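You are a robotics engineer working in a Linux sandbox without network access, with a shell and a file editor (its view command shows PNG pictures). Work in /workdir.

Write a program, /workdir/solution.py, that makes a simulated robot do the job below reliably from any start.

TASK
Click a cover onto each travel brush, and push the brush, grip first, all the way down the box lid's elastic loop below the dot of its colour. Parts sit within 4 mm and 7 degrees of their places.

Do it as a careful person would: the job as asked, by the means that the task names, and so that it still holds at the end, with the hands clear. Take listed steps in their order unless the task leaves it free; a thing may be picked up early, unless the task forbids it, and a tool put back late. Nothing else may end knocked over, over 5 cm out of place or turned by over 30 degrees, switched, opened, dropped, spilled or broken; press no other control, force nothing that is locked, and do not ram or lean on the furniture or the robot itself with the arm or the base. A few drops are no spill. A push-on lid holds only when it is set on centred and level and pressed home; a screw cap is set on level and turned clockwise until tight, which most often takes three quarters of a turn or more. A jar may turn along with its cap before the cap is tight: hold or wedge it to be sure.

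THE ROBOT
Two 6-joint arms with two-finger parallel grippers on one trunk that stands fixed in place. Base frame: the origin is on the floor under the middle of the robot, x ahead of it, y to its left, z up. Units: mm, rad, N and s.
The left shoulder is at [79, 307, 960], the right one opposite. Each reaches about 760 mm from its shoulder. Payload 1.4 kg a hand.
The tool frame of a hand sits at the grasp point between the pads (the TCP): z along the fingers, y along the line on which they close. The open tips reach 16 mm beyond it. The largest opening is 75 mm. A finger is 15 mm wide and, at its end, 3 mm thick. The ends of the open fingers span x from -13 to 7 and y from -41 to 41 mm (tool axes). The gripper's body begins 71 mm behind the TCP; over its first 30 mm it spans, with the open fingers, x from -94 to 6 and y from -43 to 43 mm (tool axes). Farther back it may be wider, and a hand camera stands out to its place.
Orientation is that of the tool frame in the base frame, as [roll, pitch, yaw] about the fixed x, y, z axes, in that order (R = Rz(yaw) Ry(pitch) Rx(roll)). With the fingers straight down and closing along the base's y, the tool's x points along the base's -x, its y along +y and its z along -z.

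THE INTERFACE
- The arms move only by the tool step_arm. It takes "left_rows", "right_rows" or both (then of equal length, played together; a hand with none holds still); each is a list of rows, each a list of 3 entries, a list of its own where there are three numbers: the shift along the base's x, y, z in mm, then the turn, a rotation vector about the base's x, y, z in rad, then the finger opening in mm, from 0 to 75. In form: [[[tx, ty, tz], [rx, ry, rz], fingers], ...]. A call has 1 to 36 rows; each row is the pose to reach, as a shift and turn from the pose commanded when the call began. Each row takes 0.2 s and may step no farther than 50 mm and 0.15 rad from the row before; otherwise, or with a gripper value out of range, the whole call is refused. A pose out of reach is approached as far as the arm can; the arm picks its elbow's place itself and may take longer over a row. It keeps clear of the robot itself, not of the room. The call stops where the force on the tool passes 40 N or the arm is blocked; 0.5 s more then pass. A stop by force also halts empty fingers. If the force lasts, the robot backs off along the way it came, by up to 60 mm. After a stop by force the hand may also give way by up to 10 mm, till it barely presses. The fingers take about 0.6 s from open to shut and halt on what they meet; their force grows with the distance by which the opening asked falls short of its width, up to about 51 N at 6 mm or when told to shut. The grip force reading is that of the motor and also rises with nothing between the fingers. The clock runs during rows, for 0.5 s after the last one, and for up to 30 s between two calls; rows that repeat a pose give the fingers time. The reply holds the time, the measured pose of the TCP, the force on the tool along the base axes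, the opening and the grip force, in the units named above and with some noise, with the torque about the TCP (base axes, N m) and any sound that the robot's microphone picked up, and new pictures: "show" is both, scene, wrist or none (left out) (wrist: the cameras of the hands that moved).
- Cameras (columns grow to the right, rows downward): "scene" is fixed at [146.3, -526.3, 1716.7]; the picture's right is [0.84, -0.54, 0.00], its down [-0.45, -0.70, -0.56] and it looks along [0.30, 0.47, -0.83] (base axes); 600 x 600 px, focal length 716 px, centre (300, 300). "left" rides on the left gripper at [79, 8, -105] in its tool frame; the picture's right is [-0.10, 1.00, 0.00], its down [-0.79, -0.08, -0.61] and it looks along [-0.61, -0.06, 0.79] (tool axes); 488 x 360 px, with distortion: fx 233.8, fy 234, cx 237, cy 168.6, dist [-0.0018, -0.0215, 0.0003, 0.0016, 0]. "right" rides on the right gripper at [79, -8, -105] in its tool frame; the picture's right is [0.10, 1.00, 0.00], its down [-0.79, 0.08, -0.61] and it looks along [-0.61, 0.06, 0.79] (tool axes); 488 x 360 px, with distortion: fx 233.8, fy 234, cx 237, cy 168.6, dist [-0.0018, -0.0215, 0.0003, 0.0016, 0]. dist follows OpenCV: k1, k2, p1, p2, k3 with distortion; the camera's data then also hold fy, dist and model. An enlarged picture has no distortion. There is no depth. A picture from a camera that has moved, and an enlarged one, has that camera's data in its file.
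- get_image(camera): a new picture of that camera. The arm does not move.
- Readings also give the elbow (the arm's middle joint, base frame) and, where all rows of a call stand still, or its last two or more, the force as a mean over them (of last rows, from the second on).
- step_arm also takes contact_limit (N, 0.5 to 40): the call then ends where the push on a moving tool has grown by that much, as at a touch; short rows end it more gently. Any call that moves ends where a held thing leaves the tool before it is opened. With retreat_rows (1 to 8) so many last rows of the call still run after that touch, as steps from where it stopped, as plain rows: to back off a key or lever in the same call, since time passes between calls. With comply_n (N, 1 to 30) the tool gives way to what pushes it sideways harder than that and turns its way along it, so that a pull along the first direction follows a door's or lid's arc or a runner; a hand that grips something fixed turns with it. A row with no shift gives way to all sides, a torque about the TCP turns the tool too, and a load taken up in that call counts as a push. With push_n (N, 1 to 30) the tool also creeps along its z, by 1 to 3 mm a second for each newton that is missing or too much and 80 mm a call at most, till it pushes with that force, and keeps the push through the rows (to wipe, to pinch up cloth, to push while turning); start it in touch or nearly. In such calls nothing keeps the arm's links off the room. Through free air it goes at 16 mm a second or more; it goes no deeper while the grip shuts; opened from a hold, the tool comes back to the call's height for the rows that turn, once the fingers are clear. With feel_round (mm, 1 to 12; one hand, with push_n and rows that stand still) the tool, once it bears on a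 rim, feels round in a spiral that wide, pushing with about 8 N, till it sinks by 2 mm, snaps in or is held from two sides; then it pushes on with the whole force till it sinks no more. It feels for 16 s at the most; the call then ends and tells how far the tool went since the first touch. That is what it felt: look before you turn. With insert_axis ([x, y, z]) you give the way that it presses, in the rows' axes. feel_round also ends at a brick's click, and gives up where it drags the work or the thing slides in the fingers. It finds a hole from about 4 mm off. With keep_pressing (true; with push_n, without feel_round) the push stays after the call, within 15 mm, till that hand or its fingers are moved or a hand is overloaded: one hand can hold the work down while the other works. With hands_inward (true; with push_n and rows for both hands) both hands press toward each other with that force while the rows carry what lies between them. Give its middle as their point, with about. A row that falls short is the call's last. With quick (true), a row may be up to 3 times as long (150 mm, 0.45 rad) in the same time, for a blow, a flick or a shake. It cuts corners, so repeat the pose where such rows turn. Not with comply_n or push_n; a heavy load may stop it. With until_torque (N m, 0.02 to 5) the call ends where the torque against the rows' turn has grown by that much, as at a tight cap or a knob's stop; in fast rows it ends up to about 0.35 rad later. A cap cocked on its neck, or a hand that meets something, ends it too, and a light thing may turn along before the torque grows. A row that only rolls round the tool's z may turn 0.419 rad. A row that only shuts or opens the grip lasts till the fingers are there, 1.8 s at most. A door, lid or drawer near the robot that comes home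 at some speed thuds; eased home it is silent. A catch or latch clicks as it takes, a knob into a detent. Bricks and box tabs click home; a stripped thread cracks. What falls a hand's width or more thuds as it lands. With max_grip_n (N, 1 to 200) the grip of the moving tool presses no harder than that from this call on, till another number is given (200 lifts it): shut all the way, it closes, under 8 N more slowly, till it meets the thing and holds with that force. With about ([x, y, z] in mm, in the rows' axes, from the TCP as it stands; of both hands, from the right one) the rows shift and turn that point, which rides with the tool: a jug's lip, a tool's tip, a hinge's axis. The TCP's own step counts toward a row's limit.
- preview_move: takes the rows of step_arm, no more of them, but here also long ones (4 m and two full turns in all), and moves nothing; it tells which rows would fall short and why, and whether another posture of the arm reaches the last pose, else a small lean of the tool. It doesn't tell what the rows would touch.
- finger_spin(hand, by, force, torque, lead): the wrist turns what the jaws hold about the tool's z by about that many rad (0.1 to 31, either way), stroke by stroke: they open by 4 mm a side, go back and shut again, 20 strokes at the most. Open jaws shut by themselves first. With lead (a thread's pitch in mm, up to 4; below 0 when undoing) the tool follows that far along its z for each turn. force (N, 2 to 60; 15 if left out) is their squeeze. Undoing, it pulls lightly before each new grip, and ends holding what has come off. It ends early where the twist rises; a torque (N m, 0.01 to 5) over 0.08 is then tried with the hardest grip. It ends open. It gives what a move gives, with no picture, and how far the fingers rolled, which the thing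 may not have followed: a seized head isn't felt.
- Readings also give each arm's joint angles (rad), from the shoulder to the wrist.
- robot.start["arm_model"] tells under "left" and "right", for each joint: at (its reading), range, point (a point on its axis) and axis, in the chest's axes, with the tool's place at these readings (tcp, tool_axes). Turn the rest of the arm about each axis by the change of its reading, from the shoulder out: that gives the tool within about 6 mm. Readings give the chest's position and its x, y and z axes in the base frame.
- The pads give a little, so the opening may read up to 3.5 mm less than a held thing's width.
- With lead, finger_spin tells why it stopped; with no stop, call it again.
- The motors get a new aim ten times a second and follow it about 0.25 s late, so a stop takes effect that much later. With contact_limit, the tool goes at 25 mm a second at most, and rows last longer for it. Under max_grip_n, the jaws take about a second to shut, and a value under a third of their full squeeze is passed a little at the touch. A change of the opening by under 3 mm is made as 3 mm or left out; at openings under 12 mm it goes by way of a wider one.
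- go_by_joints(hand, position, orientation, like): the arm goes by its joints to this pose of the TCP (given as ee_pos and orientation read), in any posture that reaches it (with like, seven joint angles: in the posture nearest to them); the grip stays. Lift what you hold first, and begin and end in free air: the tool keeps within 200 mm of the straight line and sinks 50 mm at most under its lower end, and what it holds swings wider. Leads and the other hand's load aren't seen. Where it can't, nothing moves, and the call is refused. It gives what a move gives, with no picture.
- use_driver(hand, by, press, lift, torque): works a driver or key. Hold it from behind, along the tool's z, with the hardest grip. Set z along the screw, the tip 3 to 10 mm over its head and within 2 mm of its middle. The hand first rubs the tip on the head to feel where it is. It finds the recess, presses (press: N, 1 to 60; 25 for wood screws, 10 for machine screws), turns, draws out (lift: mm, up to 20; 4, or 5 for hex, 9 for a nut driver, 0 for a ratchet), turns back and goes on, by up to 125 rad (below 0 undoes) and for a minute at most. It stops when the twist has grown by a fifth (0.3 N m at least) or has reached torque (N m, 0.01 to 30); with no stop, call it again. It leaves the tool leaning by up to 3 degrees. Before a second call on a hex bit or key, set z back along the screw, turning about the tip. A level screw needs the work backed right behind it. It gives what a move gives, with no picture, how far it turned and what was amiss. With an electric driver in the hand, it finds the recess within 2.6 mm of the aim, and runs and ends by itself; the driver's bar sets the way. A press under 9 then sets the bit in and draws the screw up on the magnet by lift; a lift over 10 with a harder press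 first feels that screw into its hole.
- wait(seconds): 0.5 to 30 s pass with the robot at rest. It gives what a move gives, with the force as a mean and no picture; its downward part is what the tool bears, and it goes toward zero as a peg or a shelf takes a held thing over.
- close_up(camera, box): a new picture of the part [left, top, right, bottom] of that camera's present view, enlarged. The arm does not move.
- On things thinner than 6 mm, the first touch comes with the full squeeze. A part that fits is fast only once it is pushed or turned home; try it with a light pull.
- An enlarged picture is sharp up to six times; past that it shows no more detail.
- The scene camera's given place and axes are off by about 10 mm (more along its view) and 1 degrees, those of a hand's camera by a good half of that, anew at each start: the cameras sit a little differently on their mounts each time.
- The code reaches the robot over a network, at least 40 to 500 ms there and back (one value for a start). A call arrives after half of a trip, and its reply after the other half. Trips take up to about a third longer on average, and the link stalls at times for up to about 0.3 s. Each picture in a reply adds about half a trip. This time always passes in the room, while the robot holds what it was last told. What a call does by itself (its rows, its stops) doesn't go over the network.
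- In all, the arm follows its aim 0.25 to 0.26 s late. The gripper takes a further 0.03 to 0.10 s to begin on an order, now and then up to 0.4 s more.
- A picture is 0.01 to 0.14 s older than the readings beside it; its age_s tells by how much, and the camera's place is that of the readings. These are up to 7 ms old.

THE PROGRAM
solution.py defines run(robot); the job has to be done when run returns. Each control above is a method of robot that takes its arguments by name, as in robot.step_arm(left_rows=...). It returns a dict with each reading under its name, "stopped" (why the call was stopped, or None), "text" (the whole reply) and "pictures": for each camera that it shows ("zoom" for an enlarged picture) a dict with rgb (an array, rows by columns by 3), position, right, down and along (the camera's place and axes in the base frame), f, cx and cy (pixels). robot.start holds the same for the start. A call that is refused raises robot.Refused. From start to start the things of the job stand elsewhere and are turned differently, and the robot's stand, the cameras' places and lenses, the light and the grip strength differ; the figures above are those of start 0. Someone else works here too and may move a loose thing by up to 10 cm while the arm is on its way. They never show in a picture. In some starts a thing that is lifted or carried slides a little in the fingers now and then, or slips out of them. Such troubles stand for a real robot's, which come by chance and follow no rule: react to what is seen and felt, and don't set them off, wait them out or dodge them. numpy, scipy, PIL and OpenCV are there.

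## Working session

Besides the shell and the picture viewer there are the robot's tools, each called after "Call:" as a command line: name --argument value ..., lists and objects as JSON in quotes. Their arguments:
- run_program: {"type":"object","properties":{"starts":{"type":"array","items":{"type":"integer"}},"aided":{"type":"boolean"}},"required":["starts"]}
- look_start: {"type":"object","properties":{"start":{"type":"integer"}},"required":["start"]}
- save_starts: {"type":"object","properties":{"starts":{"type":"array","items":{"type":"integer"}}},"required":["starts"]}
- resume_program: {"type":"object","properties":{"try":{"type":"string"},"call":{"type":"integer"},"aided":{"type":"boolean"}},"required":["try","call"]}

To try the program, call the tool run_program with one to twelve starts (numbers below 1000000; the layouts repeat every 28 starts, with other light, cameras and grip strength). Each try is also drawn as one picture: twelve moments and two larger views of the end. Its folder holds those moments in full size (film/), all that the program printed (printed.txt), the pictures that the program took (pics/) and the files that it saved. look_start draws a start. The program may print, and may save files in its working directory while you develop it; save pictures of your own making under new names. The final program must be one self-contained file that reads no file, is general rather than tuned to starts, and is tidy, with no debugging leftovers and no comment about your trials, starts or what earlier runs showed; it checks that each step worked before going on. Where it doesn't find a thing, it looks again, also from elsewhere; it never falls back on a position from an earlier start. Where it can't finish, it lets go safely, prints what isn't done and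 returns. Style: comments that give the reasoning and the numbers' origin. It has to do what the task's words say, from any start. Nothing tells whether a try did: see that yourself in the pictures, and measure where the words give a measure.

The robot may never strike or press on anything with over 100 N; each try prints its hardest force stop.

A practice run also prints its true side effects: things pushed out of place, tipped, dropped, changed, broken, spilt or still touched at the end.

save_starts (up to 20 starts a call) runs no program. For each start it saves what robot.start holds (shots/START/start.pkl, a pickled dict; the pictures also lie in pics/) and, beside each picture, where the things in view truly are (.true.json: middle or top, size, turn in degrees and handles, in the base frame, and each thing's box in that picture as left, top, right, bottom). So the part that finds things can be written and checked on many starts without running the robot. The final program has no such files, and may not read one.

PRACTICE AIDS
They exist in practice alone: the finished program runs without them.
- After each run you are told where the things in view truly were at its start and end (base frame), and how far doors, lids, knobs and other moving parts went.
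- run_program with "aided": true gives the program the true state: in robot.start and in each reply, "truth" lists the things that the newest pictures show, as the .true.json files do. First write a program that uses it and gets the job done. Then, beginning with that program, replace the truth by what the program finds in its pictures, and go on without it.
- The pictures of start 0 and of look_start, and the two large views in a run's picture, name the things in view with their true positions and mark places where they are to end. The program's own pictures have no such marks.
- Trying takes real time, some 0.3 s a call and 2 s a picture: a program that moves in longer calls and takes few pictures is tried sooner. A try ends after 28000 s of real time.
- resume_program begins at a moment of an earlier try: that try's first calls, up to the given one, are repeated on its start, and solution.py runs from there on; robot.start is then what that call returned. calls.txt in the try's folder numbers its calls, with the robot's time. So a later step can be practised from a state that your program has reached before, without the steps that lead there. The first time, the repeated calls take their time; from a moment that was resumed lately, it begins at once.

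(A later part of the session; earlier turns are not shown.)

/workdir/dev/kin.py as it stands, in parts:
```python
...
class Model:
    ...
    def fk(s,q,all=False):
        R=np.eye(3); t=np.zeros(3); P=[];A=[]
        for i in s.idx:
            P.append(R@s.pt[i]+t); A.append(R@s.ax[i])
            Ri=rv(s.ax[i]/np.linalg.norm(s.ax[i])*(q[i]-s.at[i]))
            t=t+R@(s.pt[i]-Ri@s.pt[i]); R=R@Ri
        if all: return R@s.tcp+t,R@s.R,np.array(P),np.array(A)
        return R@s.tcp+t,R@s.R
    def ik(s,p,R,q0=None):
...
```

```bash
cd /workdir; python3 -c "import matplotlib; print(matplotlib.__version__)"; python3 -c "import cv2,scipy; print(cv2.__version__,scipy.__version__)"; cat > /tmp/a.py <<'E'
import sys; sys.path.insert(0,'/workdir/dev')
from kin import *
import cv2
np.set_printoptions(precision=2,suppress=True,linewidth=200)
img=np.full((4*240,6*300,3),255,np.uint8)
row=0
for s in (0,12):
  log,st=pickle.load(open(f'runs/005_start{s}/log.pkl','rb'))
  for h in ('left','right'):
    M=Model(st,h); E=[]
    for pi in range(3):
        L=[l for l in log if l[0][0]==pi]
        qc=np.array([M.ik(*l[1][h],np.array(l[2][h+'_joint angles']))[0] for l in L])
        q=np.array([l[2][h+'_joint angles'] for l in L])
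        for l in L:
            p,R=M.fk(np.array(l[2][h+'_joint angles'])); E.append(np.r_[p-l[2][h+'_ee_pos'],1000*Rot.from_matrix(R@Rot.from_euler('xyz',l[2][h+'_orientation']).as_matrix().T).as_rotvec()])
        print(s,h,pi,'fk err',np.mean(E[-50:],0),np.std(E[-50:],0))
        for k,j in enumerate(M.idx):
            sc=1500 if k<3 else 800
            o=np.array([k*300+150,row*240+120])
            P=np.c_[(qc[:,j]-qc[0,j])*sc,-(q[:,j]-qc[0,j])*sc]+o
            col=[(255,0,0),(0,150,0),(0,0,255)][pi]
            fine=np.array([l[0][1]=='fine' for l in L])
            cv2.polylines(img,[P[fine].astype(np.int32)],False,col)
            for p in P[~fine]: cv2.circle(img,tuple(p.astype(int)),2,col)
            cv2.line(img,tuple(o+[-100,100]),tuple(o+[100,-100]),(180,180,180))
        if pi==1 and s==0 and h=='right':
            for l,a,b in zip(L,qc,q):
                if l[0][1]!='fine': print(l[0][1],(1000*(a-qc[0]))[M.idx].round(),(1000*(b-a))[M.idx].round())
    row+=1
cv2.imwrite('/tmp/m.png',img)
E
python3 /tmp/a.py
```

```text
4.12.0 1.16.1
0 left 0 fk err [-0.26  0.22  0.1  -0.05 -0.08  0.03] [0.21 0.23 0.36 0.63 1.18 1.02]
0 left 1 fk err [-0.23  0.18  0.14 -0.22  0.27 -0.15] [0.24 0.25 0.31 0.75 1.11 1.1 ]
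0 left 2 fk err [-0.26  0.14  0.06 -0.22  0.35 -0.09] [0.2  0.34 0.4  0.71 1.13 1.18]
0 right 0 fk err [-0.22  0.27  0.12 -0.12 -0.22 -0.03] [0.15 0.22 0.28 0.77 1.08 1.11]
0 right 1 fk err [-0.28  0.2   0.08 -0.05 -0.17 -0.13] [0.22 0.25 0.36 0.83 1.14 1.07]
go [0. 0. 0. 0. 0. 0.] [ -1. -22.  24. -24.  34.  23.]
jump [-42. -42. -42. -84. -84. -84.] [10. 21. 19. 29. 33. 18.]
hold [-42. -42. -42. -84. -84. -84.] [10. 21. 19. 26. 24. 11.]
jump [42. 42. 42. 84. 84. 84.] [ -4. -17. -15. -22. -22. -23.]
hold [42. 42. 42. 84. 84. 84.] [ -4. -17. -15. -17. -18. -16.]
jump [-30. -30. -30. -60. -60. -60.] [ 8. 18. 26. 26. 28. 22.]
hold [-30. -30. -30. -60. -60. -60.] [ 8. 18. 26. 22. 21. 12.]
jump [30. 30. 30. 60. 60. 60.] [ -5. -18. -13. -21. -21. -21.]
hold [30. 30. 30. 60. 60. 60.] [ -5. -18. -13. -21. -21. -16.]
jump [ -60.  -60.  -60. -120. -120. -120.] [17. 22. 23. 23. 34. 19.]
hold [ -60.  -60.  -60. -120. -120. -120.] [16. 22. 23. 23. 27. 16.]
jump [ 60.  60.  60. 120. 120. 120.] [ -3. -23.  -6. -23. -20. -13.]
hold [ 60.  60.  60. 120. 120. 120.] [ -3. -23.  -6. -23. -18. -10.]
jump [-24. -24. -24. -48. -48. -48.] [18. 24. 16. 23. 33. 22.]
hold [-24. -24. -24. -48. -48. -48.] [18. 24. 16. 23. 30. 20.]
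jump [24. 24. 24. 48. 48. 48.] [ -7. -17. -21. -28. -24. -20.]
hold [24. 24. 24. 48. 48. 48.] [ -7. -17. -19. -24. -21. -14.]
jump [-36. -36. -36. -72. -72. -72.] [ 4. 22. 20. 28. 26. 18.]
hold [-36. -36. -36. -72. -72. -72.] [ 2. 21. 20. 21. 14. 15.]
jump [-39. -39. -39. -78. -78. -78.] [ 7. 24. 14. 23. 21. 19.]
hold [-39. -39. -39. -78. -78. -78.] [ 7. 24. 16. 23. 21. 17.]
jump [-45. -45. -45. -90. -90. -90.] [11. 23. 22. 21. 28. 17.]
hold [-45. -45. -45. -90. -90. -90.] [11. 21. 22. 19. 26. 15.]
jump [ -54.  -54.  -54. -108. -108. -108.] [11. 26. 20. 29. 27. 14.]
hold [ -54.  -54.  -54. -108. -108. -108.] [11. 25. 18. 25. 23. 11.]
jump [36. 36. 36. 72. 72. 72.] [ -9. -13. -17. -17. -22. -17.]
hold [36. 36. 36. 72. 72. 72.] [ -9. -13. -17. -17. -20. -16.]
jump [39. 39. 39. 78. 78. 78.] [-10. -14. -17. -20. -23. -18.]
hold [39. 39. 39. 78. 78. 78.] [-10. -13. -17. -16. -21. -18.]
jump [45. 45. 45. 90. 90. 90.] [-11. -17. -21. -18. -24. -18.]
hold [45. 45. 45. 90. 90. 90.] [-11. -17. -21. -16. -23. -16.]
jump [ 54.  54.  54. 108. 108. 108.] [ -9. -19. -16. -22. -25. -24.]
hold [ 54.  54.  54. 108. 108. 108.] [-11. -19. -16. -18. -23. -15.]
jump [ 0. -0.  0. -0.  0.  0.] [ 8. 32. 15. 20. 18. 16.]
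hold [ 0. -0.  0. -0.  0.  0.] [ 6. 32. 15. 20. 15. 14.]
0 right 2 fk err [-0.29  0.19  0.06 -0.18  0.01 -0.1 ] [0.2  0.35 0.42 0.65 1.15 1.14]
12 left 0 fk err [-0.08  0.07  0.07  0.24  0.33  0.35] [0.16 0.24 0.28 0.66 1.12 1.04]
12 left 1 fk err [-0.14  0.02  0.17  0.08  0.06 -0.01] [0.25 0.25 0.32 0.76 1.27 1.03]
12 left 2 fk err [-0.1  -0.02  0.15  0.07  0.04 -0.05] [0.2  0.3  0.42 0.66 1.12 0.99]
12 right 0 fk err [-0.08  0.06  0.02 -0.1   0.14  0.17] [0.18 0.27 0.32 0.61 0.89 1.26]
12 right 1 fk err [-0.06  0.01  0.1   0.01 -0.18  0.12] [0.22 0.3  0.29 0.89 1.12 1.37]
12 right 2 fk err [-0.12  0.17  0.08  0.04  0.19  0.47] [0.21 0.34 0.41 0.91 1.1  1.12]Traceback (most recent call last):
  File "<string>", line 1, in <module>
    import matplotlib; print(matplotlib.__version__)
    ^^^^^^^^^^^^^^^^^
ModuleNotFoundError: No module named 'matplotlib'
```

View /tmp/m.png

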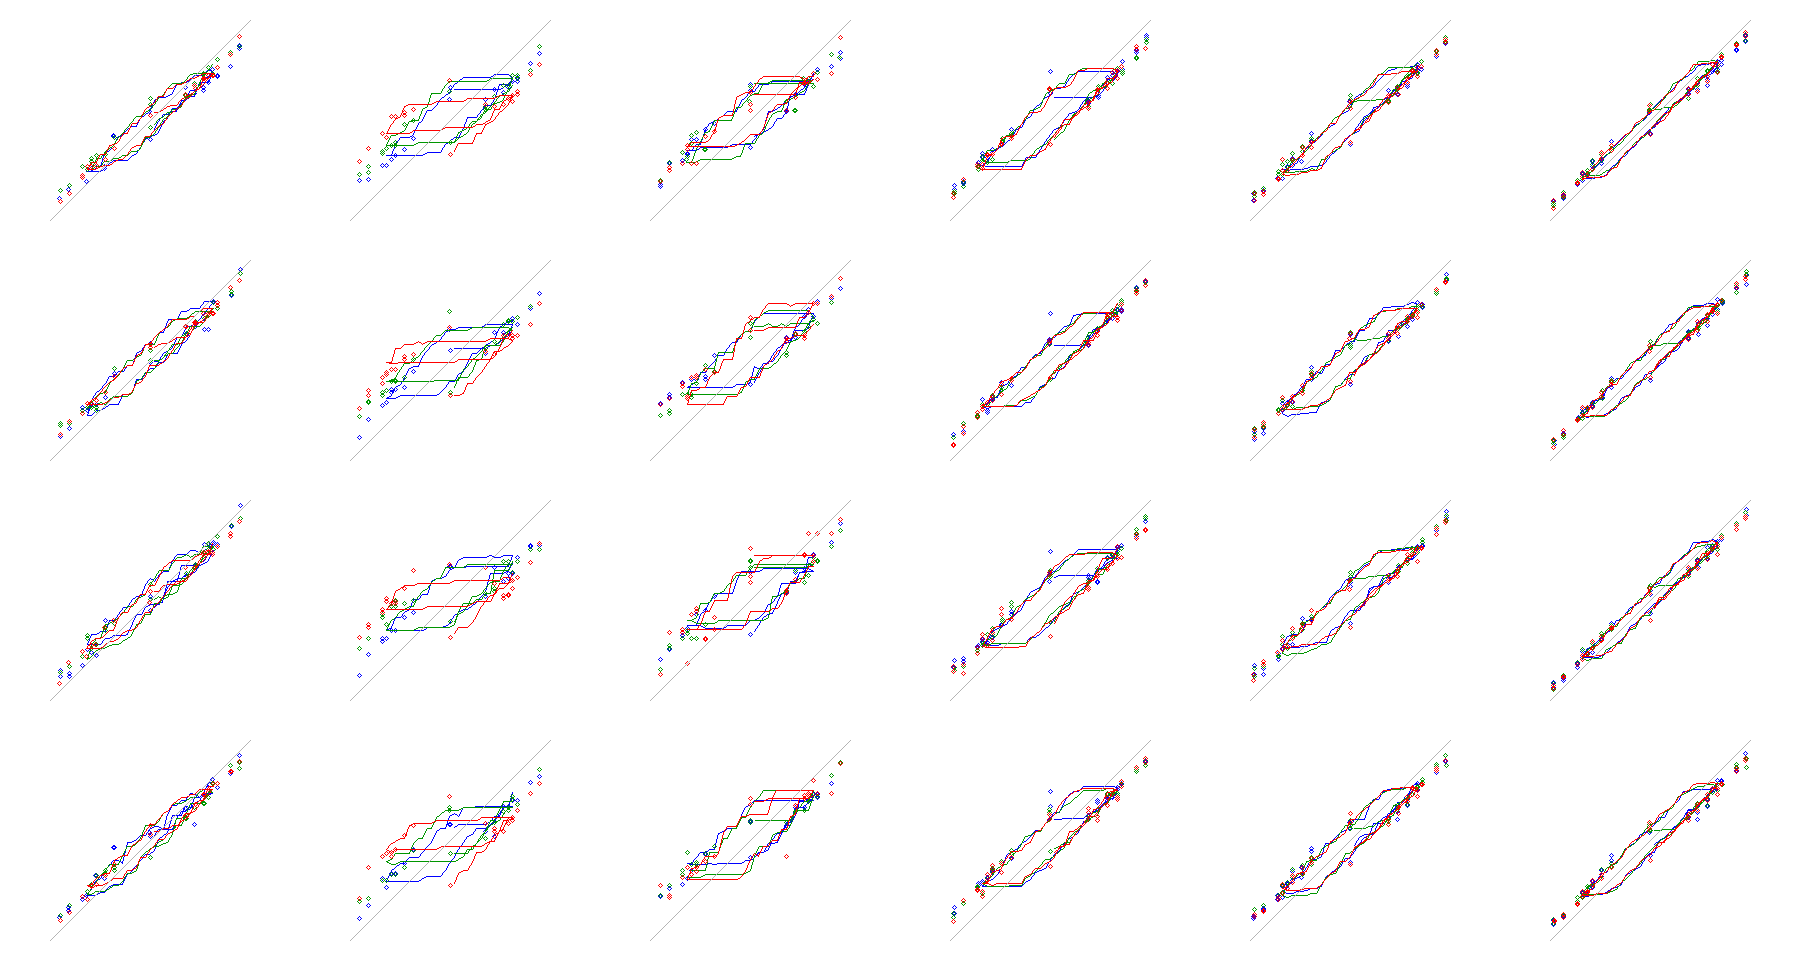

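```bash
cd /workdir; cat > /tmp/a.py <<'E'
import sys; sys.path.insert(0,'/workdir/dev')
from kin import *
np.set_printoptions(precision=2,suppress=True,linewidth=200)
for s in (0,12):
  log,st=pickle.load(open(f'runs/005_start{s}/log.pkl','rb'))
  for h in ('left','right'):
    M=Model(st,h)
    for pi in range(3):
        L=[l for l in log if l[0][0]==pi and l[0][1] in('fine','hold')]
        qc=np.array([M.ik(*l[1][h],np.array(l[2][h+'_joint angles']))[0] for l in L])
        q=np.array([l[2][h+'_joint angles'] for l in L])
        T=[]
        for l,qq in zip(L,q):
            pp,RR,P,A=M.fk(qq,True); J=np.r_[np.cross(A,pp-P).T/1000,A.T]
            T.append(J.T@np.r_[l[2][h+'_contact_force'],l[2][h+'_wrist_torque']])
        T=np.array(T); e=(q-qc)[:,M.idx]
        fit=np.array([np.polyfit(e[:,j],T[:,j],1) for j in range(6)])
        print(s,h,pi,'K',fit[:,0],'off',fit[:,1],'res',np.std(T-e*fit[:,0],0),'band',1000*np.percentile(e,10,0),1000*np.percentile(e,90,0))
E
python3 /tmp/a.py
```

```text
0 left 0 K [40.8  34.26 39.76  9.17 -8.47  8.5 ] off [ 0.07  0.01 -0.01 -0.03 -0.    0.02] res [0.2  0.3  0.39 0.29 0.09 0.04] band [-12.38 -16.25 -16.72 -26.69 -22.64 -15.47] [ 8.02 19.15 21.68 32.1  18.35 10.52]
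0 left 1 K [33.92 31.41 43.87  6.6  -2.65  9.07] off [-0.01  0.07  0.08  0.07  0.03  0.01] res [0.21 0.34 0.32 0.31 0.09 0.04] band [-10.94 -19.24 -15.78 -27.68 -20.89 -14.7 ] [10.06 24.76 19.62 33.31 20.1  12.3 ]
0 left 2 K [36.38 31.47 42.37  8.77 -3.28  5.64] off [-0.01  0.13  0.03  0.11  0.    0.  ] res [0.29 0.43 0.48 0.36 0.09 0.03] band [-11.02 -26.95 -13.42 -27.22 -22.54 -14.25] [ 8.98 34.46 20.95 31.85 19.46 12.75]
0 right 0 K [33.65 40.05 47.46 14.64 -6.51  6.92] off [-0.07  0.08 -0.13  0.04  0.02  0.  ] res [0.19 0.25 0.32 0.22 0.08 0.04] band [-10.22 -17.35 -14.11 -24.73 -22.77 -18.75] [13.17 19.66 23.31 25.06 25.22 17.59]
0 right 1 K [36.68 33.18 42.6  11.62 -2.79  7.5 ] off [-0.03  0.11  0.01  0.11  0.02  0.01] res [0.22 0.37 0.38 0.31 0.09 0.04] band [ -9.52 -20.61 -16.77 -24.17 -21.98 -17.96] [11.48 24.39 23.22 22.82 24.41 17.04]
0 right 2 K [30.27 29.1  48.3  12.4  -2.09  4.52] off [-0.02  0.15 -0.05  0.09 -0.01  0.  ] res [0.28 0.53 0.48 0.46 0.09 0.04] band [ -9.35 -28.52 -14.57 -25.98 -23.46 -17.79] [12.05 33.49 25.39 25.04 24.94 16.21]
12 left 0 K [39.1  35.66 47.8  11.87 -6.58  7.56] off [-0.08 -0.03 -0.01 -0.05  0.02  0.  ] res [0.24 0.37 0.35 0.33 0.1  0.04] band [ -8.95 -18.57 -19.36 -28.26 -22.67 -14.98] [12.04 21.43 23.04 30.73 26.72 13.02]
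12 left 1 K [33.44 35.02 42.13  9.87 -2.01  8.03] off [-0.    0.1   0.11  0.15  0.01  0.02] res [0.23 0.33 0.38 0.3  0.09 0.04] band [ -9.37 -19.35 -18.41 -28.7  -21.64 -15.84] [10.63 25.05 25.58 29.3  25.76 13.57]
12 left 2 K [44.02 27.39 41.18  8.06 -2.83  5.37] off [-0.06  0.16  0.06  0.16  0.02  0.  ] res [0.29 0.53 0.56 0.47 0.1  0.03] band [ -9.63 -28.43 -17.42 -31.67 -24.01 -16.1 ] [ 9.77 36.98 23.55 32.31 24.39 11.89]
12 right 0 K [35.17 42.71 46.32 12.14 -6.91  6.9 ] off [-0.02  0.13 -0.07 -0.03  0.01  0.01] res [0.24 0.29 0.34 0.27 0.1  0.04] band [ -8.85 -16.89 -15.93 -24.63 -19.77 -19.02] [ 9.15 14.51 22.88 30.37 21.23 15.97]
12 right 1 K [31.9  38.23 46.7  12.86 -2.31  7.04] off [-0.03  0.1  -0.01  0.05  0.03  0.  ] res [0.22 0.29 0.34 0.23 0.09 0.04] band [-10.33 -20.25 -16.13 -24.3  -20.4  -18.54] [ 9.66 22.15 21.27 30.1  22.6  16.46]
12 right 2 K [38.32 27.17 43.6  10.6  -3.03  4.46] off [ 0.02  0.19  0.17  0.19 -0.01  0.  ] res [0.28 0.5  0.46 0.39 0.08 0.03] band [ -8.92 -28.11 -15.68 -25.02 -21.12 -19.15] [ 8.48 33.31 19.69 29.79 20.88 16.85]
```

```bash
cd /workdir; cat > dev/motion.py <<'E'
import numpy as np, pickle, time
import cv2
from PIL import Image
from scipy.spatial.transform import Rotation as Rot
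from scipy.optimize import least_squares
np.set_printoptions(precision=2,suppress=True,linewidth=200)
def rv(v): return cv2.Rodrigues(np.array(v,float))[0]
def logR(R): return Rot.from_matrix(R).as_rotvec()
def unit(v): v=np.asarray(v,float); return v/np.linalg.norm(v)
def tool(theta,yaw=0,roll=0):
    return rv([0,0,np.radians(yaw)])@rv([0,-np.radians(theta),0])@np.diag([-1.,1,-1])@rv([0,0,np.radians(roll)])
IDX=[0,1,3,4,5,6]
class Arm:
    def __init__(s,rig,hand,start):
        s.rig=rig; s.hand=hand
        m=start['arm_model'][hand]; chest=np.round(np.array(start['chest position'])/5)*5
        s.at=np.array(m['at'])[IDX]; s.rng=np.array(m['range'])[IDX]; s.pt=np.array(m['point'])[IDX]+chest
        s.ax=np.array([unit(a) for a in np.array(m['axis'])[IDX]])
        s.tcp=np.array(m['tcp'])+chest; s.R0=Rot.from_matrix(np.array(m['tool_axes']).T).as_matrix()
        s.read(start); s.qc=s.q.copy(); s.opening=75. if s.gap>70 else 0.
        s.adj=np.zeros((2,6))
    def fk(s,q,jac=False):
        R=np.eye(3); t=np.zeros(3); P=[];A=[]
        for i in range(6):
            P.append(R@s.pt[i]+t); A.append(R@s.ax[i])
            Ri=rv(s.ax[i]*(q[i]-s.at[i])); t=t+R@(s.pt[i]-Ri@s.pt[i]); R=R@Ri
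        p=R@s.tcp+t
        if jac: return p,R@s.R0,np.r_[np.cross(A,p-np.array(P)).T,np.array(A).T]
        return p,R@s.R0
    def ik(s,p,R,q0=None,margin=0.):
        q=(s.q if q0 is None else q0).copy(); w=np.array([1,1,1,200,200,200.])
        for it in range(60):
            pp,RR,J=s.fk(q,True); e=np.r_[p-pp,logR(R@RR.T)]*w; J=J*w[:,None]
            if np.abs(e).max()<.01: break
            dq=np.linalg.solve(J.T@J+np.eye(6)*30,J.T@e)
            q=np.clip(q+dq*min(1,.4/np.abs(dq).max()),s.rng[:,0]+margin,s.rng[:,1]-margin)
        return q,np.linalg.norm(e)
    def read(s,r):
        h=s.hand; s.p=np.array(r[h+'_ee_pos']); s.R=Rot.from_euler('xyz',r[h+'_orientation']).as_matrix()
        s.q=s.ik(s.p,s.R,np.array(r[h+'_joint angles'])[IDX])[0]
        s.gap=r[h+'_finger_gap']; s.force=np.array(r[h+'_contact_force']); s.torque=np.array(r[h+'_wrist_torque'])
    def band(s,q):
        p,_=s.fk(q); r=np.hypot(*(p-s.pt[0])[:2])
        return np.array([8,.052*r,17,23,20,15])/1000
    def edge(s,q,sg):
        return sg*(s.band(q)+np.where(sg>0,s.adj[0],s.adj[1]))
    def rows(s,Q):
        p0,R0=s.fk(s.qc); out=[]
        for q in Q:
            p,R=s.fk(q); out.append([(p-p0).tolist(),logR(R@R0.T).tolist(),float(s.opening)])
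        return out
    def send(s,Q,**k):
        Q=[np.clip(q,s.rng[:,0]+.005,s.rng[:,1]-.005) for q in Q]
        full=[]; prev=s.qc
        for q in Q:
            (p0,R0),(p1,R1)=s.fk(prev),s.fk(q)
            n=int(max(1,np.ceil(np.linalg.norm(p1-p0)/42),np.ceil(np.linalg.norm(logR(R1@R0.T))/.13)))
            full+=[prev+(q-prev)*(i+1)/n for i in range(n)]; prev=q
        for i in range(0,len(full),36):
            part=full[i:i+36]
            r=s.rig.call('step_arm',**{s.hand+'_rows':s.rows(part)},**k)
            s.qc=part[-1]
            s.rig.log.append((s.hand,s.qc.copy(),s.q.copy(),s.force.copy(),s.torque.copy()))
            if r['stopped']: print('STOP',r['stopped']); return r
        return r
    def travel(s,p,R,mm=25,rad=.1,**k):
        d=np.array(p)-s.p; w=logR(R@s.R.T); n=int(max(1,np.ceil(np.linalg.norm(d)/mm),np.ceil(np.linalg.norm(w)/rad)))
        Q=[]; q=s.q; lead=s.qc-s.q
        for i in range(1,n+1):
            q1,e=s.ik(s.p+d*i/n,rv(w*i/n)@s.R,q,margin=.04)
            dq=q1-q; g=np.clip(np.abs(dq)/.004,0,1)
            lead=lead*(1-g)+g*s.edge(q1,np.sign(dq))
            Q.append(q1+lead); q=q1
        if e>1: print('unreachable',e)
        return s.send(Q+[Q[-1]]*2,**k)
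    def servo(s,p,R,tol=.7,atol=1.,n=12,at=(0,0,0),verbose=False):
        at=np.array(at,float); goal=np.array(p)+R@at; last=np.zeros(6)
        for it in range(n+1):
            _,_,J=s.fk(s.q,True); arm=s.R@at
            J[:3]+=np.cross(J[3:].T,arm).T
            ep=goal-s.p-arm; ew=logR(R@s.R.T)
            if verbose: print('   ',it,ep,np.degrees(ew),1000*(s.qc-s.q))
            if (np.linalg.norm(ep)<tol and np.degrees(np.linalg.norm(ew))<atol) or it==n: break
            w=np.r_[np.ones(3)/tol,np.ones(3)/np.radians(atol)]; A=J*w[:,None]; e=np.r_[ep,ew]*w
            best=None; jump=np.array([1,2.5,2.5,1.5,1.5,1.5])/1000; noise=(np.linalg.norm(A,axis=0)*jump)**2
            for m in range(1,64):
                on=np.array([m>>j&1 for j in range(6)],bool)
                x=np.linalg.lstsq(A[:,on],e,rcond=None)[0]
                c=np.sum((A[:,on]@x-e)**2)+.15*noise[on].sum()+.01*on.sum()
                if best is None or c<best[0]: best=(c,on,x)
            dq=np.zeros(6); dq[best[1]]=best[2]; sg=np.sign(dq)
            fresh=s.q+dq+s.edge(s.q,sg)-sg*.003
            again=s.qc+sg*np.maximum(np.abs(dq),.0015)
            qc=np.where(sg==0,s.q+.5*(s.qc-s.q),np.where(sg==last,again,fresh))
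            q0=s.q; s.send([qc]*3); last=sg
            moved=(s.q-q0)*sg>.002
            seen=(s.qc-s.q)*sg-s.band(s.q)
            for j in np.nonzero(moved)[0]:
                k=0 if sg[j]>0 else 1; s.adj[k,j]+=.4*(np.clip(seen[j],-.015,.015)-s.adj[k,j])
        return it,np.linalg.norm(ep),np.degrees(np.linalg.norm(ew))
    def lock(s): s.send([s.q.copy()]*2)
    def grip(s,opening,**k):
        s.opening=opening; return s.send([s.q.copy()]*5,**k)
class Rig:
    def __init__(s,robot):
        s.robot=robot; s.log=[]; s.arms={h:Arm(s,h,robot.start) for h in ('left','right')}; s.last=robot.start; s.truth=robot.start.get('truth')
    def call(s,name,**k):
        r=getattr(s.robot,name)(**k)
        if 'left_ee_pos' in r:
            s.last=r
            for a in s.arms.values(): a.read(r)
        if 'truth' in r: s.truth=r['truth']
        return r
    def save(s,name,pic):
        Image.fromarray(pic['rgb']).save(name+'.png'); pickle.dump((pic,{k:v for k,v in s.last.items() if k!='pictures'},s.truth),open(name+'.pkl','wb'))
    def pic(s,cam,name):
        r=s.call('get_image',camera=cam); s.save(name,r['pictures'][cam]); return r['pictures'][cam]
    def zoom(s,cam,box,name):
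        r=s.call('close_up',camera=cam,box=[float(x) for x in box]); s.save(name,r['pictures']['zoom']); return r['pictures']['zoom']
    def szoom(s,P,size,name):
        c=s.robot.start['pictures'].get('scene') or s.pic('scene','scene'); d=np.array(P)-c['position']; z=d@c['along']
        u=c['cx']+c['f']*(d@c['right'])/z; v=c['cy']+c['f']*(d@c['down'])/z; h=size/2*c['f']/z
        u=np.clip(u,h,600-h); v=np.clip(v,h,600-h)
        return s.zoom('scene',[u-h,v-h,u+h,v+h],name)
E
cat dev/motion.py - > solution.py <<'E'
def run(robot):
    g=Rig(robot); R=g.arms['right']; L=g.arms['left']; rng=np.random.default_rng(0)
    for A,p,T in ((R,[450,-300,920],tool(55,0)),(R,[640,-140,930],tool(55,0)),(L,[400,80,980],tool(55,-70))):
        p=np.array(p,float)
        A.travel(p,T); print('travel',A.p-p); print(A.servo(p,T,verbose=True))
        for k in range(10):
            p2=A.p+rng.normal(size=3)*(3 if k%2 else 10)
            res=A.servo(p2,T,verbose=k==1); A.lock(); print(res,A.p-p2)
        print(1000*A.adj)
        A.travel(p+[-100,0,50],T)
    L.travel([300,300,980],tool(30,0))
    R.grip(0)
    for th in (10,50):
        T=tool(th,0); p=np.array([400,-470,790.]); R.travel(p+[0,0,130],T); R.travel(p,T); R.travel(p-[0,0,40],T,mm=5)
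        print('press',th,R.p,R.force)
        q0=R.q.copy(); J=R.fk(q0,True)[2]; K=np.array([80,80,80,20,10,10.])
        for F in (0,3,6,9,12,15,18,21,24,12,0):
            R.send([q0+J[:3].T@np.array([0,0,-F])/1000/K]*4)
            J1=R.fk(R.q,True)[2]; tau=J1.T@np.r_[R.force/1000,R.torque]
            print(F,R.p,R.force,R.torque,'e',1000*(R.q-R.qc),'tau',tau)
        R.travel(p+[0,0,130],T)
E
```

```text
(no output)
```

Call:
run_program --starts '[0]'

```text
start 0: the program ran to its end; ended at 410 s after 286 calls; force stops 0; side effects: none; picture: runs/006_start0/film.png
truly, at the start (base frame, mm): walnut sketch box middle [440.0, -140.0, 760.0], turned -90.0 degrees; red travel brush middle [471.0, 75.0, 798.0], turned -80.0 degrees; yellow travel brush middle [456.0, 154.0, 799.0], turned -80.0 degrees; green travel brush middle [478.0, 36.0, 800.0], turned -80.0 degrees; blue travel brush middle [463.0, 114.0, 801.0], turned -80.0 degrees; brass travel cover middle [488.0, -292.0, 798.0], turned -95.0 degrees; brass travel cover middle [485.0, -332.0, 798.0], turned -95.0 degrees; brass travel cover middle [481.0, -372.0, 798.0], turned -95.0 degrees; brass travel cover middle [477.0, -412.0, 798.0], turned -95.0 degrees; label middle [666.0, 445.0, 815.0], turned -90.0 degrees; drilled brush stand middle [467.0, 95.0, 757.0], turned -80.0 degrees; cover peg block middle [483.0, -352.0, 759.0], turned -95.0 degrees; teal mailer right front ear middle [527.0, 690.0, 741.0], turned to -0.0 degrees (shut 90.0, open 0.0); teal mailer right inner wall middle [610.0, 623.0, 741.0], turned to 0.0 degrees (shut 90.0, open 0.0)
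truly, at the end (base frame, mm): walnut sketch box middle [440.0, -140.0, 760.0], turned -90.0 degrees; red travel brush middle [471.0, 75.0, 798.0], turned -80.0 degrees; yellow travel brush middle [456.0, 154.0, 799.0], turned -80.0 degrees; green travel brush middle [478.0, 36.0, 800.0], turned -80.0 degrees; blue travel brush middle [463.0, 114.0, 801.0], turned -80.0 degrees; brass travel cover middle [488.0, -292.0, 798.0], turned -95.0 degrees; brass travel cover middle [485.0, -332.0, 798.0], turned -95.0 degrees; brass travel cover middle [481.0, -372.0, 798.0], turned -95.0 degrees; brass travel cover middle [477.0, -412.0, 798.0], turned -95.0 degrees; cover peg block middle [483.0, -352.0, 759.0], turned -95.0 degrees; drilled brush stand middle [467.0, 95.0, 757.0], turned -80.0 degrees; first toggle clip middle [620.0, -695.0, 773.0], turned to 115.0 degrees (shut 0.0, open 115.0); blue brush loop middle [582.0, -191.0, 795.0], slid to -0.0 (shut 0.0, open 3.0); third toggle clip middle [703.0, -647.0, 773.0], turned to 115.0 degrees (shut 0.0, open 115.0); green brush loop middle [582.0, -157.0, 795.0], slid to -0.0 (shut 0.0, open 3.0); steel brush washer middle [672.0, -695.0, 773.0], turned -90.0 degrees
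truly, parts that move: teal mailer right front ear turns from 90 (shut) to 0 (open) degrees: -0 at the start, -0 to -0 on the way, -0 at the end; teal mailer right inner wall turns from 90 (shut) to 0 (open) degrees: 0 at the start, 0 to 0 on the way, 0 at the end; blue brush loop slides from 0 (shut) to 3 (open) mm: -0 at the start, -0 to -0 on the way, -0 at the end; green brush loop slides from 0 (shut) to 3 (open) mm: -0 at the start, -0 to -0 on the way, -0 at the end; yellow brush loop slides from 0 (shut) to 3 (open) mm: -0 at the start, -0 to -0 on the way, -0 at the end; walnut box lid turns from 0 (shut) to 145 (open) degrees: 145 at the start, 145 to 145 on the way, 145 at the end; red brush loop slides from 0 (shut) to 3 (open) mm: -0 at the start, -0 to -0 on the way, -0 at the end; third toggle clip turns from 0 (shut) to 115 (open) degrees: 115 at the start, 115 to 115 on the way, 115 at the end
 -4.69 -2.89 -0.26  0.03  0.02]
18 [ 399.8 -469.8  754.7] [-1.2 -0.2 15.1] [ 0.07  0.01 -0.03] e [  0.34 -78.35 -42.8    2.23   8.84  -0.01] tau [-0.3  -5.19 -2.43  0.32  0.15  0.04]
21 [ 399.7 -469.9  754.6] [ 0.6  0.  18.3] [0.05 0.05 0.  ] e [ -0.07 -91.76 -49.7    1.86  10.94   1.57] tau [ 0.1  -6.63 -3.63 -0.03  0.04  0.01]
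24 [ 399.6 -469.7  754.3] [ 0.5 -2.2 21.2] [0.05 0.04 0.01] e [  -0.48 -104.48  -56.9     2.12   10.92    1.09] tau [-0.65 -7.85 -4.54 -0.24  0.38 -0.09]
12 [ 400.  -471.2  755. ] [-0.3  0.8 14.6] [-0.05  0.01  0.01] e [ -3.09 -50.99 -30.59   2.07   4.06  -1.29] tau [ 0.23 -5.15 -2.55  0.16  0.03  0.02]
0 [ 400.6 -471.4  756.3] [0.6 0.4 3.4] [-0.06  0.   -0.02] e [-2.24 -1.1  -0.59  0.25 -1.64 -0.13] tau [ 0.22 -1.33 -0.83 -0.11 -0.03  0.03]
press 50 [ 399.6 -470.   751.9] [-0.4  0.5  3.1]
0 [ 399.9 -469.4  752. ] [ 0.   0.2 -0.2] [-0.01  0.    0.02] e [ 1.98 -0.48  0.29 -0.16  0.68  0.78] tau [ 0.09  0.09  0.09  0.04 -0.03 -0.01]
3 [ 399.4 -468.8  751.2] [ 0.  -1.1  0.9] [ 0.02 -0.04  0.06] e [  2.85 -12.81  -8.45 -15.68 -11.21  -0.68] tau [-0.31 -0.47 -0.49 -0.26  0.06 -0.07]
6 [ 398.5 -468.4  750.5] [ 1.7 -1.6  3.6] [0.09 0.03 0.02] e [  3.84 -25.78 -13.6  -37.17 -19.54   1.22] tau [-0.24 -1.68 -1.69 -0.85 -0.06 -0.01]
9 [ 398.  -469.2  750.2] [ 0.1 -0.4  8.3] [0.02 0.   0.03] e [  1.01 -37.11 -19.81 -62.86 -32.84   0.28] tau [-0.09 -2.99 -1.89 -1.14 -0.32 -0.02]
12 [ 397.6 -469.1  749.8] [ 0.5 -1.4  7.8] [ 0.04 -0.05  0.02] e [  1.25 -48.15 -22.62 -94.71 -43.6    0.49] tau [-0.37 -3.03 -2.2  -1.29 -0.19 -0.04]
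15 [ 397.2 -469.1  749.3] [ 0.9 -1.3 10.3] [ 0.04 -0.09 -0.01] e [   1.21  -59.76  -28.65 -119.13  -54.36    1.48] tau [-0.3  -4.   -2.87 -1.71 -0.32 -0.02]
18 [ 395.9 -469.2  748.2] [ 0.   0.9 13.8] [ 0.07 -0.09 -0.01] e [   0.31  -69.77  -30.75 -150.02  -63.2     2.98] tau [ 0.29 -4.78 -2.7  -1.77 -0.76  0.1 ]
21 [ 394.9 -468.1  747.2] [-1.1  1.  16.7] [ 0.07 -0.11  0.01] e [   0.44  -79.54  -32.14 -181.56  -77.58    1.68] tau [ 0.16 -5.59 -2.87 -1.99 -0.85  0.09]
24 [ 394.  -467.4  746.1] [-3.4  1.3 21. ] [ 0.04 -0.09  0.01] e [   0.91  -88.37  -33.58 -215.42  -89.07    2.  ] tau [-0.12 -6.63 -2.82 -2.19 -0.9   0.08]
12 [ 396.9 -470.   748.8] [-5.4  3.7 15.3] [-0.01 -0.08 -0.01] e [  -1.05  -36.54   -5.04 -145.77  -41.72    1.04] tau [ 0.32 -4.09 -0.44 -0.92 -0.87  0.15]
0 [ 398.7 -469.2  750.8] [-5.2  3.2  5.2] [-0.04  0.02 -0.02] e [ -0.64   8.98  17.02 -42.04  -2.29   0.29] tau [ 0.18 -0.57  1.52  0.46 -0.35  0.12]
```

```bash
cd /workdir; cat runs/006_start0/printed.txt | sed 's/np.float64//g' | cut -c1-170
```

```text
travel [-0.5  1.5 -3.9]
    0 [ 0.5 -1.5  3.9] [ 0.05 -0.23  0.05] [  1.83  11.77   9.89 -11.32  13.7   11.68]
    1 [ 0.3 -0.5  3.1] [-0.01 -0.11  0.07] [ -7.18 -26.03   5.48  -5.9  -19.68 -14.22]
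    2 [0.  0.1 0.7] [-0.02  0.29  0.06] [ -6.43 -27.8    2.31  -2.04  -7.82  -5.81]
    3 [-0.2  0.2 -0.3] [0.01 0.46 0.11] [ -3.45 -27.17   1.17  -0.46  -5.1   -3.04]
(3, (0.41231056256172194), (0.47550546826931683))
(3, (0.4417144063349096), (0.390761770237339)) [-0.16  0.02 -0.4 ]
    0 [ 0.31 -1.61  1.08] [ 0.28 -0.28  0.02] [-1.66  0.1  -1.33  2.24 -1.9   0.77]
    1 [-1.19 -1.41 -0.92] [ 0.22  0.18 -0.01] [-11.74 -22.66   1.33 -16.37 -24.05   0.62]
    2 [-0.99  0.99 -0.22] [-0.28  0.12  0.03] [ -6.1  -12.53  -0.62  30.56 -16.84  -0.2 ]
    3 [ 0.71 -0.31  0.98] [-0.12 -0.4  -0.08] [  5.47 -22.36   0.01  26.07  20.06   0.44]
    4 [0.11 0.19 0.78] [ 0.02 -0.28  0.12] [  2.03 -12.47   0.53 -19.54  17.12  -0.2 ]
    5 [ 0.11 -0.41  0.48] [-0.18 -0.23 -0.17] [  2.54 -22.55  -0.    -9.49 -10.47   0.77]
(5, (0.6432949835736531), (0.3374872070990191)) [-0.21  0.21 -0.88]
(7, (0.32502587133102406), (0.4320819340376368)) [-0.24 -0.67  0.44]
(3, (0.10328898281625024), (0.29191102597539204)) [-0.2   0.57  0.28]
(8, (0.35361391476417675), (0.12903068110183843)) [0.35 1.29 0.56]
(6, (0.6230502808713722), (0.23947499648266993)) [-0.7   1.43 -0.35]
(7, (0.5793952043176471), (0.18426782367667527)) [-0.32  0.17  0.09]
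(8, (0.31514420327241693), (0.25549992210749867)) [-0.4   1.6   0.25]
(10, (0.5948259823975454), (0.6026314190243196)) [-0.33  0.16 -0.47]
(7, (0.4494193899232071), (0.13058966318545984)) [ 0.17  0.87 -0.16]
[[-7.72 -3.76 -0.87 -2.15 -8.27 -0.66]
 [-2.75 -0.18  7.5  -4.03 -1.47 -2.03]]
travel [ 1.7 -3.2  0.9]
    0 [-1.7  3.2 -0.9] [-0.41  0.29  0.01] [  8.81  30.09 -29.26  30.34  21.46  15.08]
    1 [-1.4  3.5 -1.1] [-0.35  0.23  0.11] [  4.17  15.79 -14.26  20.38  10.96   7.07]
    2 [-1.2  1.7 -1.1] [-0.41  0.35 -0.16] [  9.71   8.3   15.37 -15.36  19.41   4.5 ]
    3 [-0.1 -0.7 -0.8] [-0.35  0.18 -0.41] [ 8.62  3.82  9.16 18.69  9.61  2.32]
    4 [ 0.3 -0.4 -0.6] [-0.28  0.12 -0.37] [ 4.29  2.83  2.99 21.31 11.31  1.38]
    5 [0.7 0.  0.4] [-0.28  0.   -0.44] [  3.07   1.69  13.81 -19.85  16.5    1.45]
    6 [0.5 0.4 0.3] [-0.22  0.12 -0.34] [  1.62   1.27   5.31 -20.08  15.77   1.21]
    7 [-0.3  0.5 -0.1] [-0.38  0.18 -0.22] [  1.71  -1.21   6.63 -23.39   8.34  11.82]
(7, (0.5916079783099424), (0.4750853773420451))
(6, (0.5267531392639946), (0.5334486285581754)) [ 0.5  -0.21  0.69]
    0 [1.62 0.64 1.07] [-0.02  0.52 -0.06] [ 0.85 -0.38  1.87 -1.55 -0.29  0.47]
    1 [-1.28 -0.16 -4.93] [-0.05  0.58  0.02] [  0.56  28.38 -16.51  17.21  -1.01  11.81]
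    2 [-0.38 -0.26 -2.83] [0.02 0.23 0.  ] [ -0.26  33.02  -9.2   20.42 -14.01  13.32]
    3 [-0.38 -0.36 -3.03] [0.02 0.29 0.  ] [ -0.41  17.08  23.9  -26.51  -7.43   6.76]
    4 [1.12 0.94 2.07] [0.12 0.29 0.19] [  0.18   9.82  14.59 -20.85  14.56   2.96]
    5 [-0.28 -0.06 -0.33] [-0.12  0.58  0.04] [  0.27   4.5  -16.74 -10.72 -12.84   1.39]
(5, (0.43772307825498263), (0.589831755586188)) [ 0.38 -0.74  0.13]
(9, (0.35382777861821274), (0.5909854554408666)) [-0.06 -0.3  -0.24]
(9, (0.42619625485823603), (0.29111003000729774)) [0.32 0.58 0.26]
(5, (0.2616141219791262), (0.6314511500584593)) [ 0.24 -1.41 -0.14]
(9, (0.36987727778364515), (0.5313697005703175)) [ 0.94 -0.87  1.22]
(11, (0.18776836070084044), (0.8088005670531822)) [-0.22 -0.35 -0.27]
(7, (0.5158911859789043), (0.7225658242007962)) [ 0.22 -0.69 -0.17]
(4, (0.6355672327835746), (0.30654154668112216)) [-0.12 -1.35  0.6 ]
(7, (0.5781083197751663), (0.4228296951008576)) [-0.19 -0.45 -0.61]
[[-3.17 -4.51 -6.43 -4.23  0.15  0.11]
 [-3.35  5.4   3.49 -9.74 -2.25 -3.29]]
travel [-0.4  0.3 -3.8]
    0 [ 0.4 -0.3  3.8] [-0.41 -0.38  0.13] [  7.2   13.38 -18.11 -26.04 -22.12  -9.99]
    1 [-0.9  0.2  1.5] [-0.06 -0.15 -0.24] [  3.84 -23.76  -8.29 -16.37 -12.26   8.3 ]
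    2 [-0.7 -0.2  1.5] [-0.27  0.1   0.02] [  1.83 -27.97  -3.74  20.68 -19.44  -7.57]
    3 [-0.6 -0.4  0.1] [-0.07  0.21  0.08] [  2.73 -28.95  -1.69  21.7  -17.7   14.04]
    4 [-0.4 -0.5  0.1] [0.22 0.07 0.13] [  3.89 -14.38  -2.9   13.53 -14.09  17.94]
(4, (0.6480740698407755), (0.2652626047219155))
(5, (0.6950427516230765), (0.40567442030975187)) [ 0.76  0.4  -0.89]
    0 [-1.49  0.99 -0.78] [ 0.16  0.25 -0.27] [ 0.56 -0.63 -0.8   0.88 -1.23 -1.63]
    1 [-1.89 -0.21 -0.78] [ 0.15  0.28 -0.2 ] [ -3.98  -0.52   0.33  29.17 -18.08 -11.02]
    2 [ 0.01  1.29 -0.48] [ 0.08 -0.03  0.18] [  0.38  -1.61   2.94  29.36 -19.08 -12.26]
    3 [ 1.41 -0.71  1.12] [-0.25 -0.47  0.09] [ -3.52   0.59  -0.56  23.   -10.47 -11.39]
    4 [ 0.91 -1.01  1.02] [-0.25 -0.47  0.03] [ -0.53  -0.65   1.1  -24.13  -5.08   9.75]
    5 [ 1.51 -0.01  0.92] [-0.17 -0.36  0.11] [ -0.38   1.47  -2.44 -27.12  -3.18   2.84]
    6 [-2.09 -0.01 -1.08] [ 0.13  0.49 -0.08] [ -0.51   0.17  -0.27 -19.22  -2.37   2.06]
    7 [-1.09  0.79 -0.98] [0.18 0.36 0.1 ] [ -1.36   0.24  -0.36  30.76 -14.97   0.76]
    8 [ 2.31 -1.21  2.02] [-0.43 -0.82  0.06] [ 0.04 -1.11  1.43 13.84 16.33  1.82]
    9 [ 0.61 -0.41  0.82] [-0.24 -0.32 -0.04] [ -0.8   -0.39   0.66 -22.1  -19.    -1.06]
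    10 [ 0.61 -0.31  0.82] [-0.24 -0.32 -0.04] [ -0.69  -0.31   0.42 -26.8  -20.75  -0.79]
    11 [0.51 0.09 0.32] [-0.03 -0.24  0.19] [ -0.64  -0.67   0.65 -29.75 -19.22   1.68]
(11, (0.6124789956870798), (0.3068825985135783)) [-1.01 -0.19 -0.62]
(3, (0.6821387610973642), (0.2684438245028633)) [-1.03 -0.1   0.17]
(12, (2.0303307426809902), (0.5758945709728944)) [2.11 0.84 0.85]
(6, (0.6514853041314195), (0.33042584463842123)) [ 0.26 -0.12  0.18]
(4, (0.5240742259624861), (0.08499624494052974)) [-0.04  0.08 -0.71]
(6, (0.5202686230512502), (0.3713111186038748)) [-0.19 -0.12 -0.99]
(5, (0.5426124012458783), (0.5253583989190758)) [-0.5  -0.07 -0.13]
(6, (0.6367114115695938), (0.38646616749569124)) [ 0.28 -0.   -1.01]
(10, (0.28483970260869046), (0.3095546476196187)) [-0.28  0.46 -0.27]
[[-4.97 -2.86 -1.7   1.42 -6.52 -6.42]
 [-3.58  9.23  1.98 -4.3  -0.6  -3.89]]
press 10 [ 400.5 -470.7  755.8] [ 0.3 -1.   4. ]
0 [ 400.4 -471.5  756.1] [0.1 0.5 1.4] [-0.02  0.    0.02] e [-2.39 -1.23  0.72 -1.26 -0.92 -0.25] tau [ 0.21 -0.49 -0.23  0.02 -0.06 -0.  ]
3 [ 400.4 -471.   755.9] [0.3 0.1 2.4] [-0.02  0.02 -0.01] e [ -1.62 -13.05  -8.66   1.99   0.1    0.31] tau [ 0.08 -0.9  -0.54 -0.04  0.    0.01]
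6 [ 400.1 -471.1  755.6] [-1.   1.2  4.1] [-0.06  0.01  0.  ] e [ -2.18 -26.49 -14.46   0.73   1.87  -0.25] tau [ 0.24 -1.2  -0.22  0.34 -0.02  0.04]
9 [ 400.  -471.1  755.5] [-0.4  1.1  5. ] [ 0.    0.05 -0.02] e [ -3.05 -39.45 -22.27   1.86   1.78  -1.18] tau [ 0.29 -1.59 -0.57  0.26 -0.08  0.07]
12 [ 399.9 -470.9  755.3] [-0.2 -1.1  8.5] [ 0.07  0.1  -0.02] e [ -2.33 -51.72 -30.74   3.8    4.61  -0.6 ] tau [-0.43 -3.   -1.62  0.06  0.21 -0.01]
15 [ 400.  -470.   755.1] [ 1.4 -0.5 12.4] [ 0.05  0.06 -0.03] e [ -0.09 -65.67 -36.11   2.54   6.5   -0.36] tau [ 0.04 -4.69 -2.89 -0.26  0.03  0.02]
18 [ 399.8 -469.8  754.7] [-1.2 -0.2 15.1] [ 0.07  0.01 -0.03] e [  0.34 -78.35 -42.8    2.23   8.84  -0.01] tau [-0.3  -5.19 -2.43  0.32  0.15  0.04]
21 [ 399.7 -469.9  754.6] [ 0.6  0.  18.3] [0.05 0.05 0.  ] e [ -0.07 -91.76 -49.7    1.86  10.94   1.57] tau [ 0.1  -6.63 -3.63 -0.03  0.04  0.01]
24 [ 399.6 -469.7  754.3] [ 0.5 -2.2 21.2] [0.05 0.04 0.01] e [  -0.48 -104.48  -56.9     2.12   10.92    1.09] tau [-0.65 -7.85 -4.54 -0.24  0.38 -0.09]
12 [ 400.  -471.2  755. ] [-0.3  0.8 14.6] [-0.05  0.01  0.01] e [ -3.09 -50.99 -30.59   2.07   4.06  -1.29] tau [ 0.23 -5.15 -2.55  0.16  0.03  0.02]
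0 [ 400.6 -471.4  756.3] [0.6 0.4 3.4] [-0.06  0.   -0.02] e [-2.24 -1.1  -0.59  0.25 -1.64 -0.13] tau [ 0.22 -1.33 -0.83 -0.11 -0.03  0.03]
press 50 [ 399.6 -470.   751.9] [-0.4  0.5  3.1]
0 [ 399.9 -469.4  752. ] [ 0.   0.2 -0.2] [-0.01  0.    0.02] e [ 1.98 -0.48  0.29 -0.16  0.68  0.78] tau [ 0.09  0.09  0.09  0.04 -0.03 -0.01]
3 [ 399.4 -468.8  751.2] [ 0.  -1.1  0.9] [ 0.02 -0.04  0.06] e [  2.85 -12.81  -8.45 -15.68 -11.21  -0.68] tau [-0.31 -0.47 -0.49 -0.26  0.06 -0.07]
6 [ 398.5 -468.4  750.5] [ 1.7 -1.6  3.6] [0.09 0.03 0.02] e [  3.84 -25.78 -13.6  -37.17 -19.54   1.22] tau [-0.24 -1.68 -1.69 -0.85 -0.06 -0.01]
9 [ 398.  -469.2  750.2] [ 0.1 -0.4  8.3] [0.02 0.   0.03] e [  1.01 -37.11 -19.81 -62.86 -32.84   0.28] tau [-0.09 -2.99 -1.89 -1.14 -0.32 -0.02]
12 [ 397.6 -469.1  749.8] [ 0.5 -1.4  7.8] [ 0.04 -0.05  0.02] e [  1.25 -48.15 -22.62 -94.71 -43.6    0.49] tau [-0.37 -3.03 -2.2  -1.29 -0.19 -0.04]
15 [ 397.2 -469.1  749.3] [ 0.9 -1.3 10.3] [ 0.04 -0.09 -0.01] e [   1.21  -59.76  -28.65 -119.13  -54.36    1.48] tau [-0.3  -4.   -2.87 -1.71 -0.32 -0.02]
18 [ 395.9 -469.2  748.2] [ 0.   0.9 13.8] [ 0.07 -0.09 -0.01] e [   0.31  -69.77  -30.75 -150.02  -63.2     2.98] tau [ 0.29 -4.78 -2.7  -1.77 -0.76  0.1 ]
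21 [ 394.9 -468.1  747.2] [-1.1  1.  16.7] [ 0.07 -0.11  0.01] e [   0.44  -79.54  -32.14 -181.56  -77.58    1.68] tau [ 0.16 -5.59 -2.87 -1.99 -0.85  0.09]
24 [ 394.  -467.4  746.1] [-3.4  1.3 21. ] [ 0.04 -0.09  0.01] e [   0.91  -88.37  -33.58 -215.42  -89.07    2.  ] tau [-0.12 -6.63 -2.82 -2.19 -0.9   0.08]
12 [ 396.9 -470.   748.8] [-5.4  3.7 15.3] [-0.01 -0.08 -0.01] e [  -1.05  -36.54   -5.04 -145.77  -41.72    1.04] tau [ 0.32 -4.09 -0.44 -0.92 -0.87  0.15]
0 [ 398.7 -469.2  750.8] [-5.2  3.2  5.2] [-0.04  0.02 -0.02] e [ -0.64   8.98  17.02 -42.04  -2.29   0.29] tau [ 0.18 -0.57  1.52  0.46 -0.35  0.12]
```

```bash
cd /workdir; cat dev/motion.py - > solution.py <<'E'
def run(robot):
    g=Rig(robot); R=g.arms['right']; L=g.arms['left']
    C=robot.start['pictures']['scene']['position']
    L.travel([330,350,980],tool(30,0))
    p=np.array([470,-380,1000.]); R.travel(p,tool(70,0))
    y=unit(p-C); z=unit(np.array([1,0.,0])-y*y[0]); T=np.c_[np.cross(y,z),y,z]
    R.grip(12)
    R.travel(p,T); print(R.servo(p,T),R.q); g.szoom(p-T@[25,0,45],230,'side'); g.szoom(p-T@[5,0,10],130,'side2')
    x=unit(p-C); z=unit(np.array([1,0.,0])-x*x[0]); T=np.c_[x,np.cross(z,x),z]
    R.travel(p,T); print(R.servo(p,T),R.q); g.szoom(p-T@[25,0,45],230,'back');g.szoom(p-T@[5,0,10],130,'back2')
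    R.travel([400,-380,980],tool(55,0))
    for o in (75,40,12,0):
        R.grip(o); print(R.gap); g.zoom('right',[122,70,366,250],f'f{o}')
    R.grip(75)
    p=[430,-352,835]; R.travel(np.add(p,[0,0,80]),tool(55,-5)); R.travel(p,tool(55,-5)); g.zoom('right',[122,0,366,180],'c1'); g.zoom('right',[183,80,305,170],'c2'); g.zoom('right',[183,0,305,90],'c3')
    R.travel([400,-380,980],tool(55,0))
    p=[420,88,815]; L.travel(np.add(p,[0,0,120]),tool(55,10)); L.travel(p,tool(55,10)); g.zoom('left',[122,30,366,210],'b1'); g.zoom('left',[183,110,305,200],'b2'); g.zoom('left',[183,50,305,140],'b3')
    L.travel(np.add(p,[0,0,150]),tool(55,10));L.travel([330,350,980],tool(30,0))
    for i,(p,th) in enumerate((([520,-140,880],20),([500,-140,830],30),([560,-140,880],15))):
        R.travel(p,tool(th,0)); g.zoom('right',[0,0,488,360],f'l{i}'); g.zoom('right',[122,20,366,200],f'lz{i}')
    R.travel([400,-380,980],tool(30,0))
E
```

```text
(no output)
```

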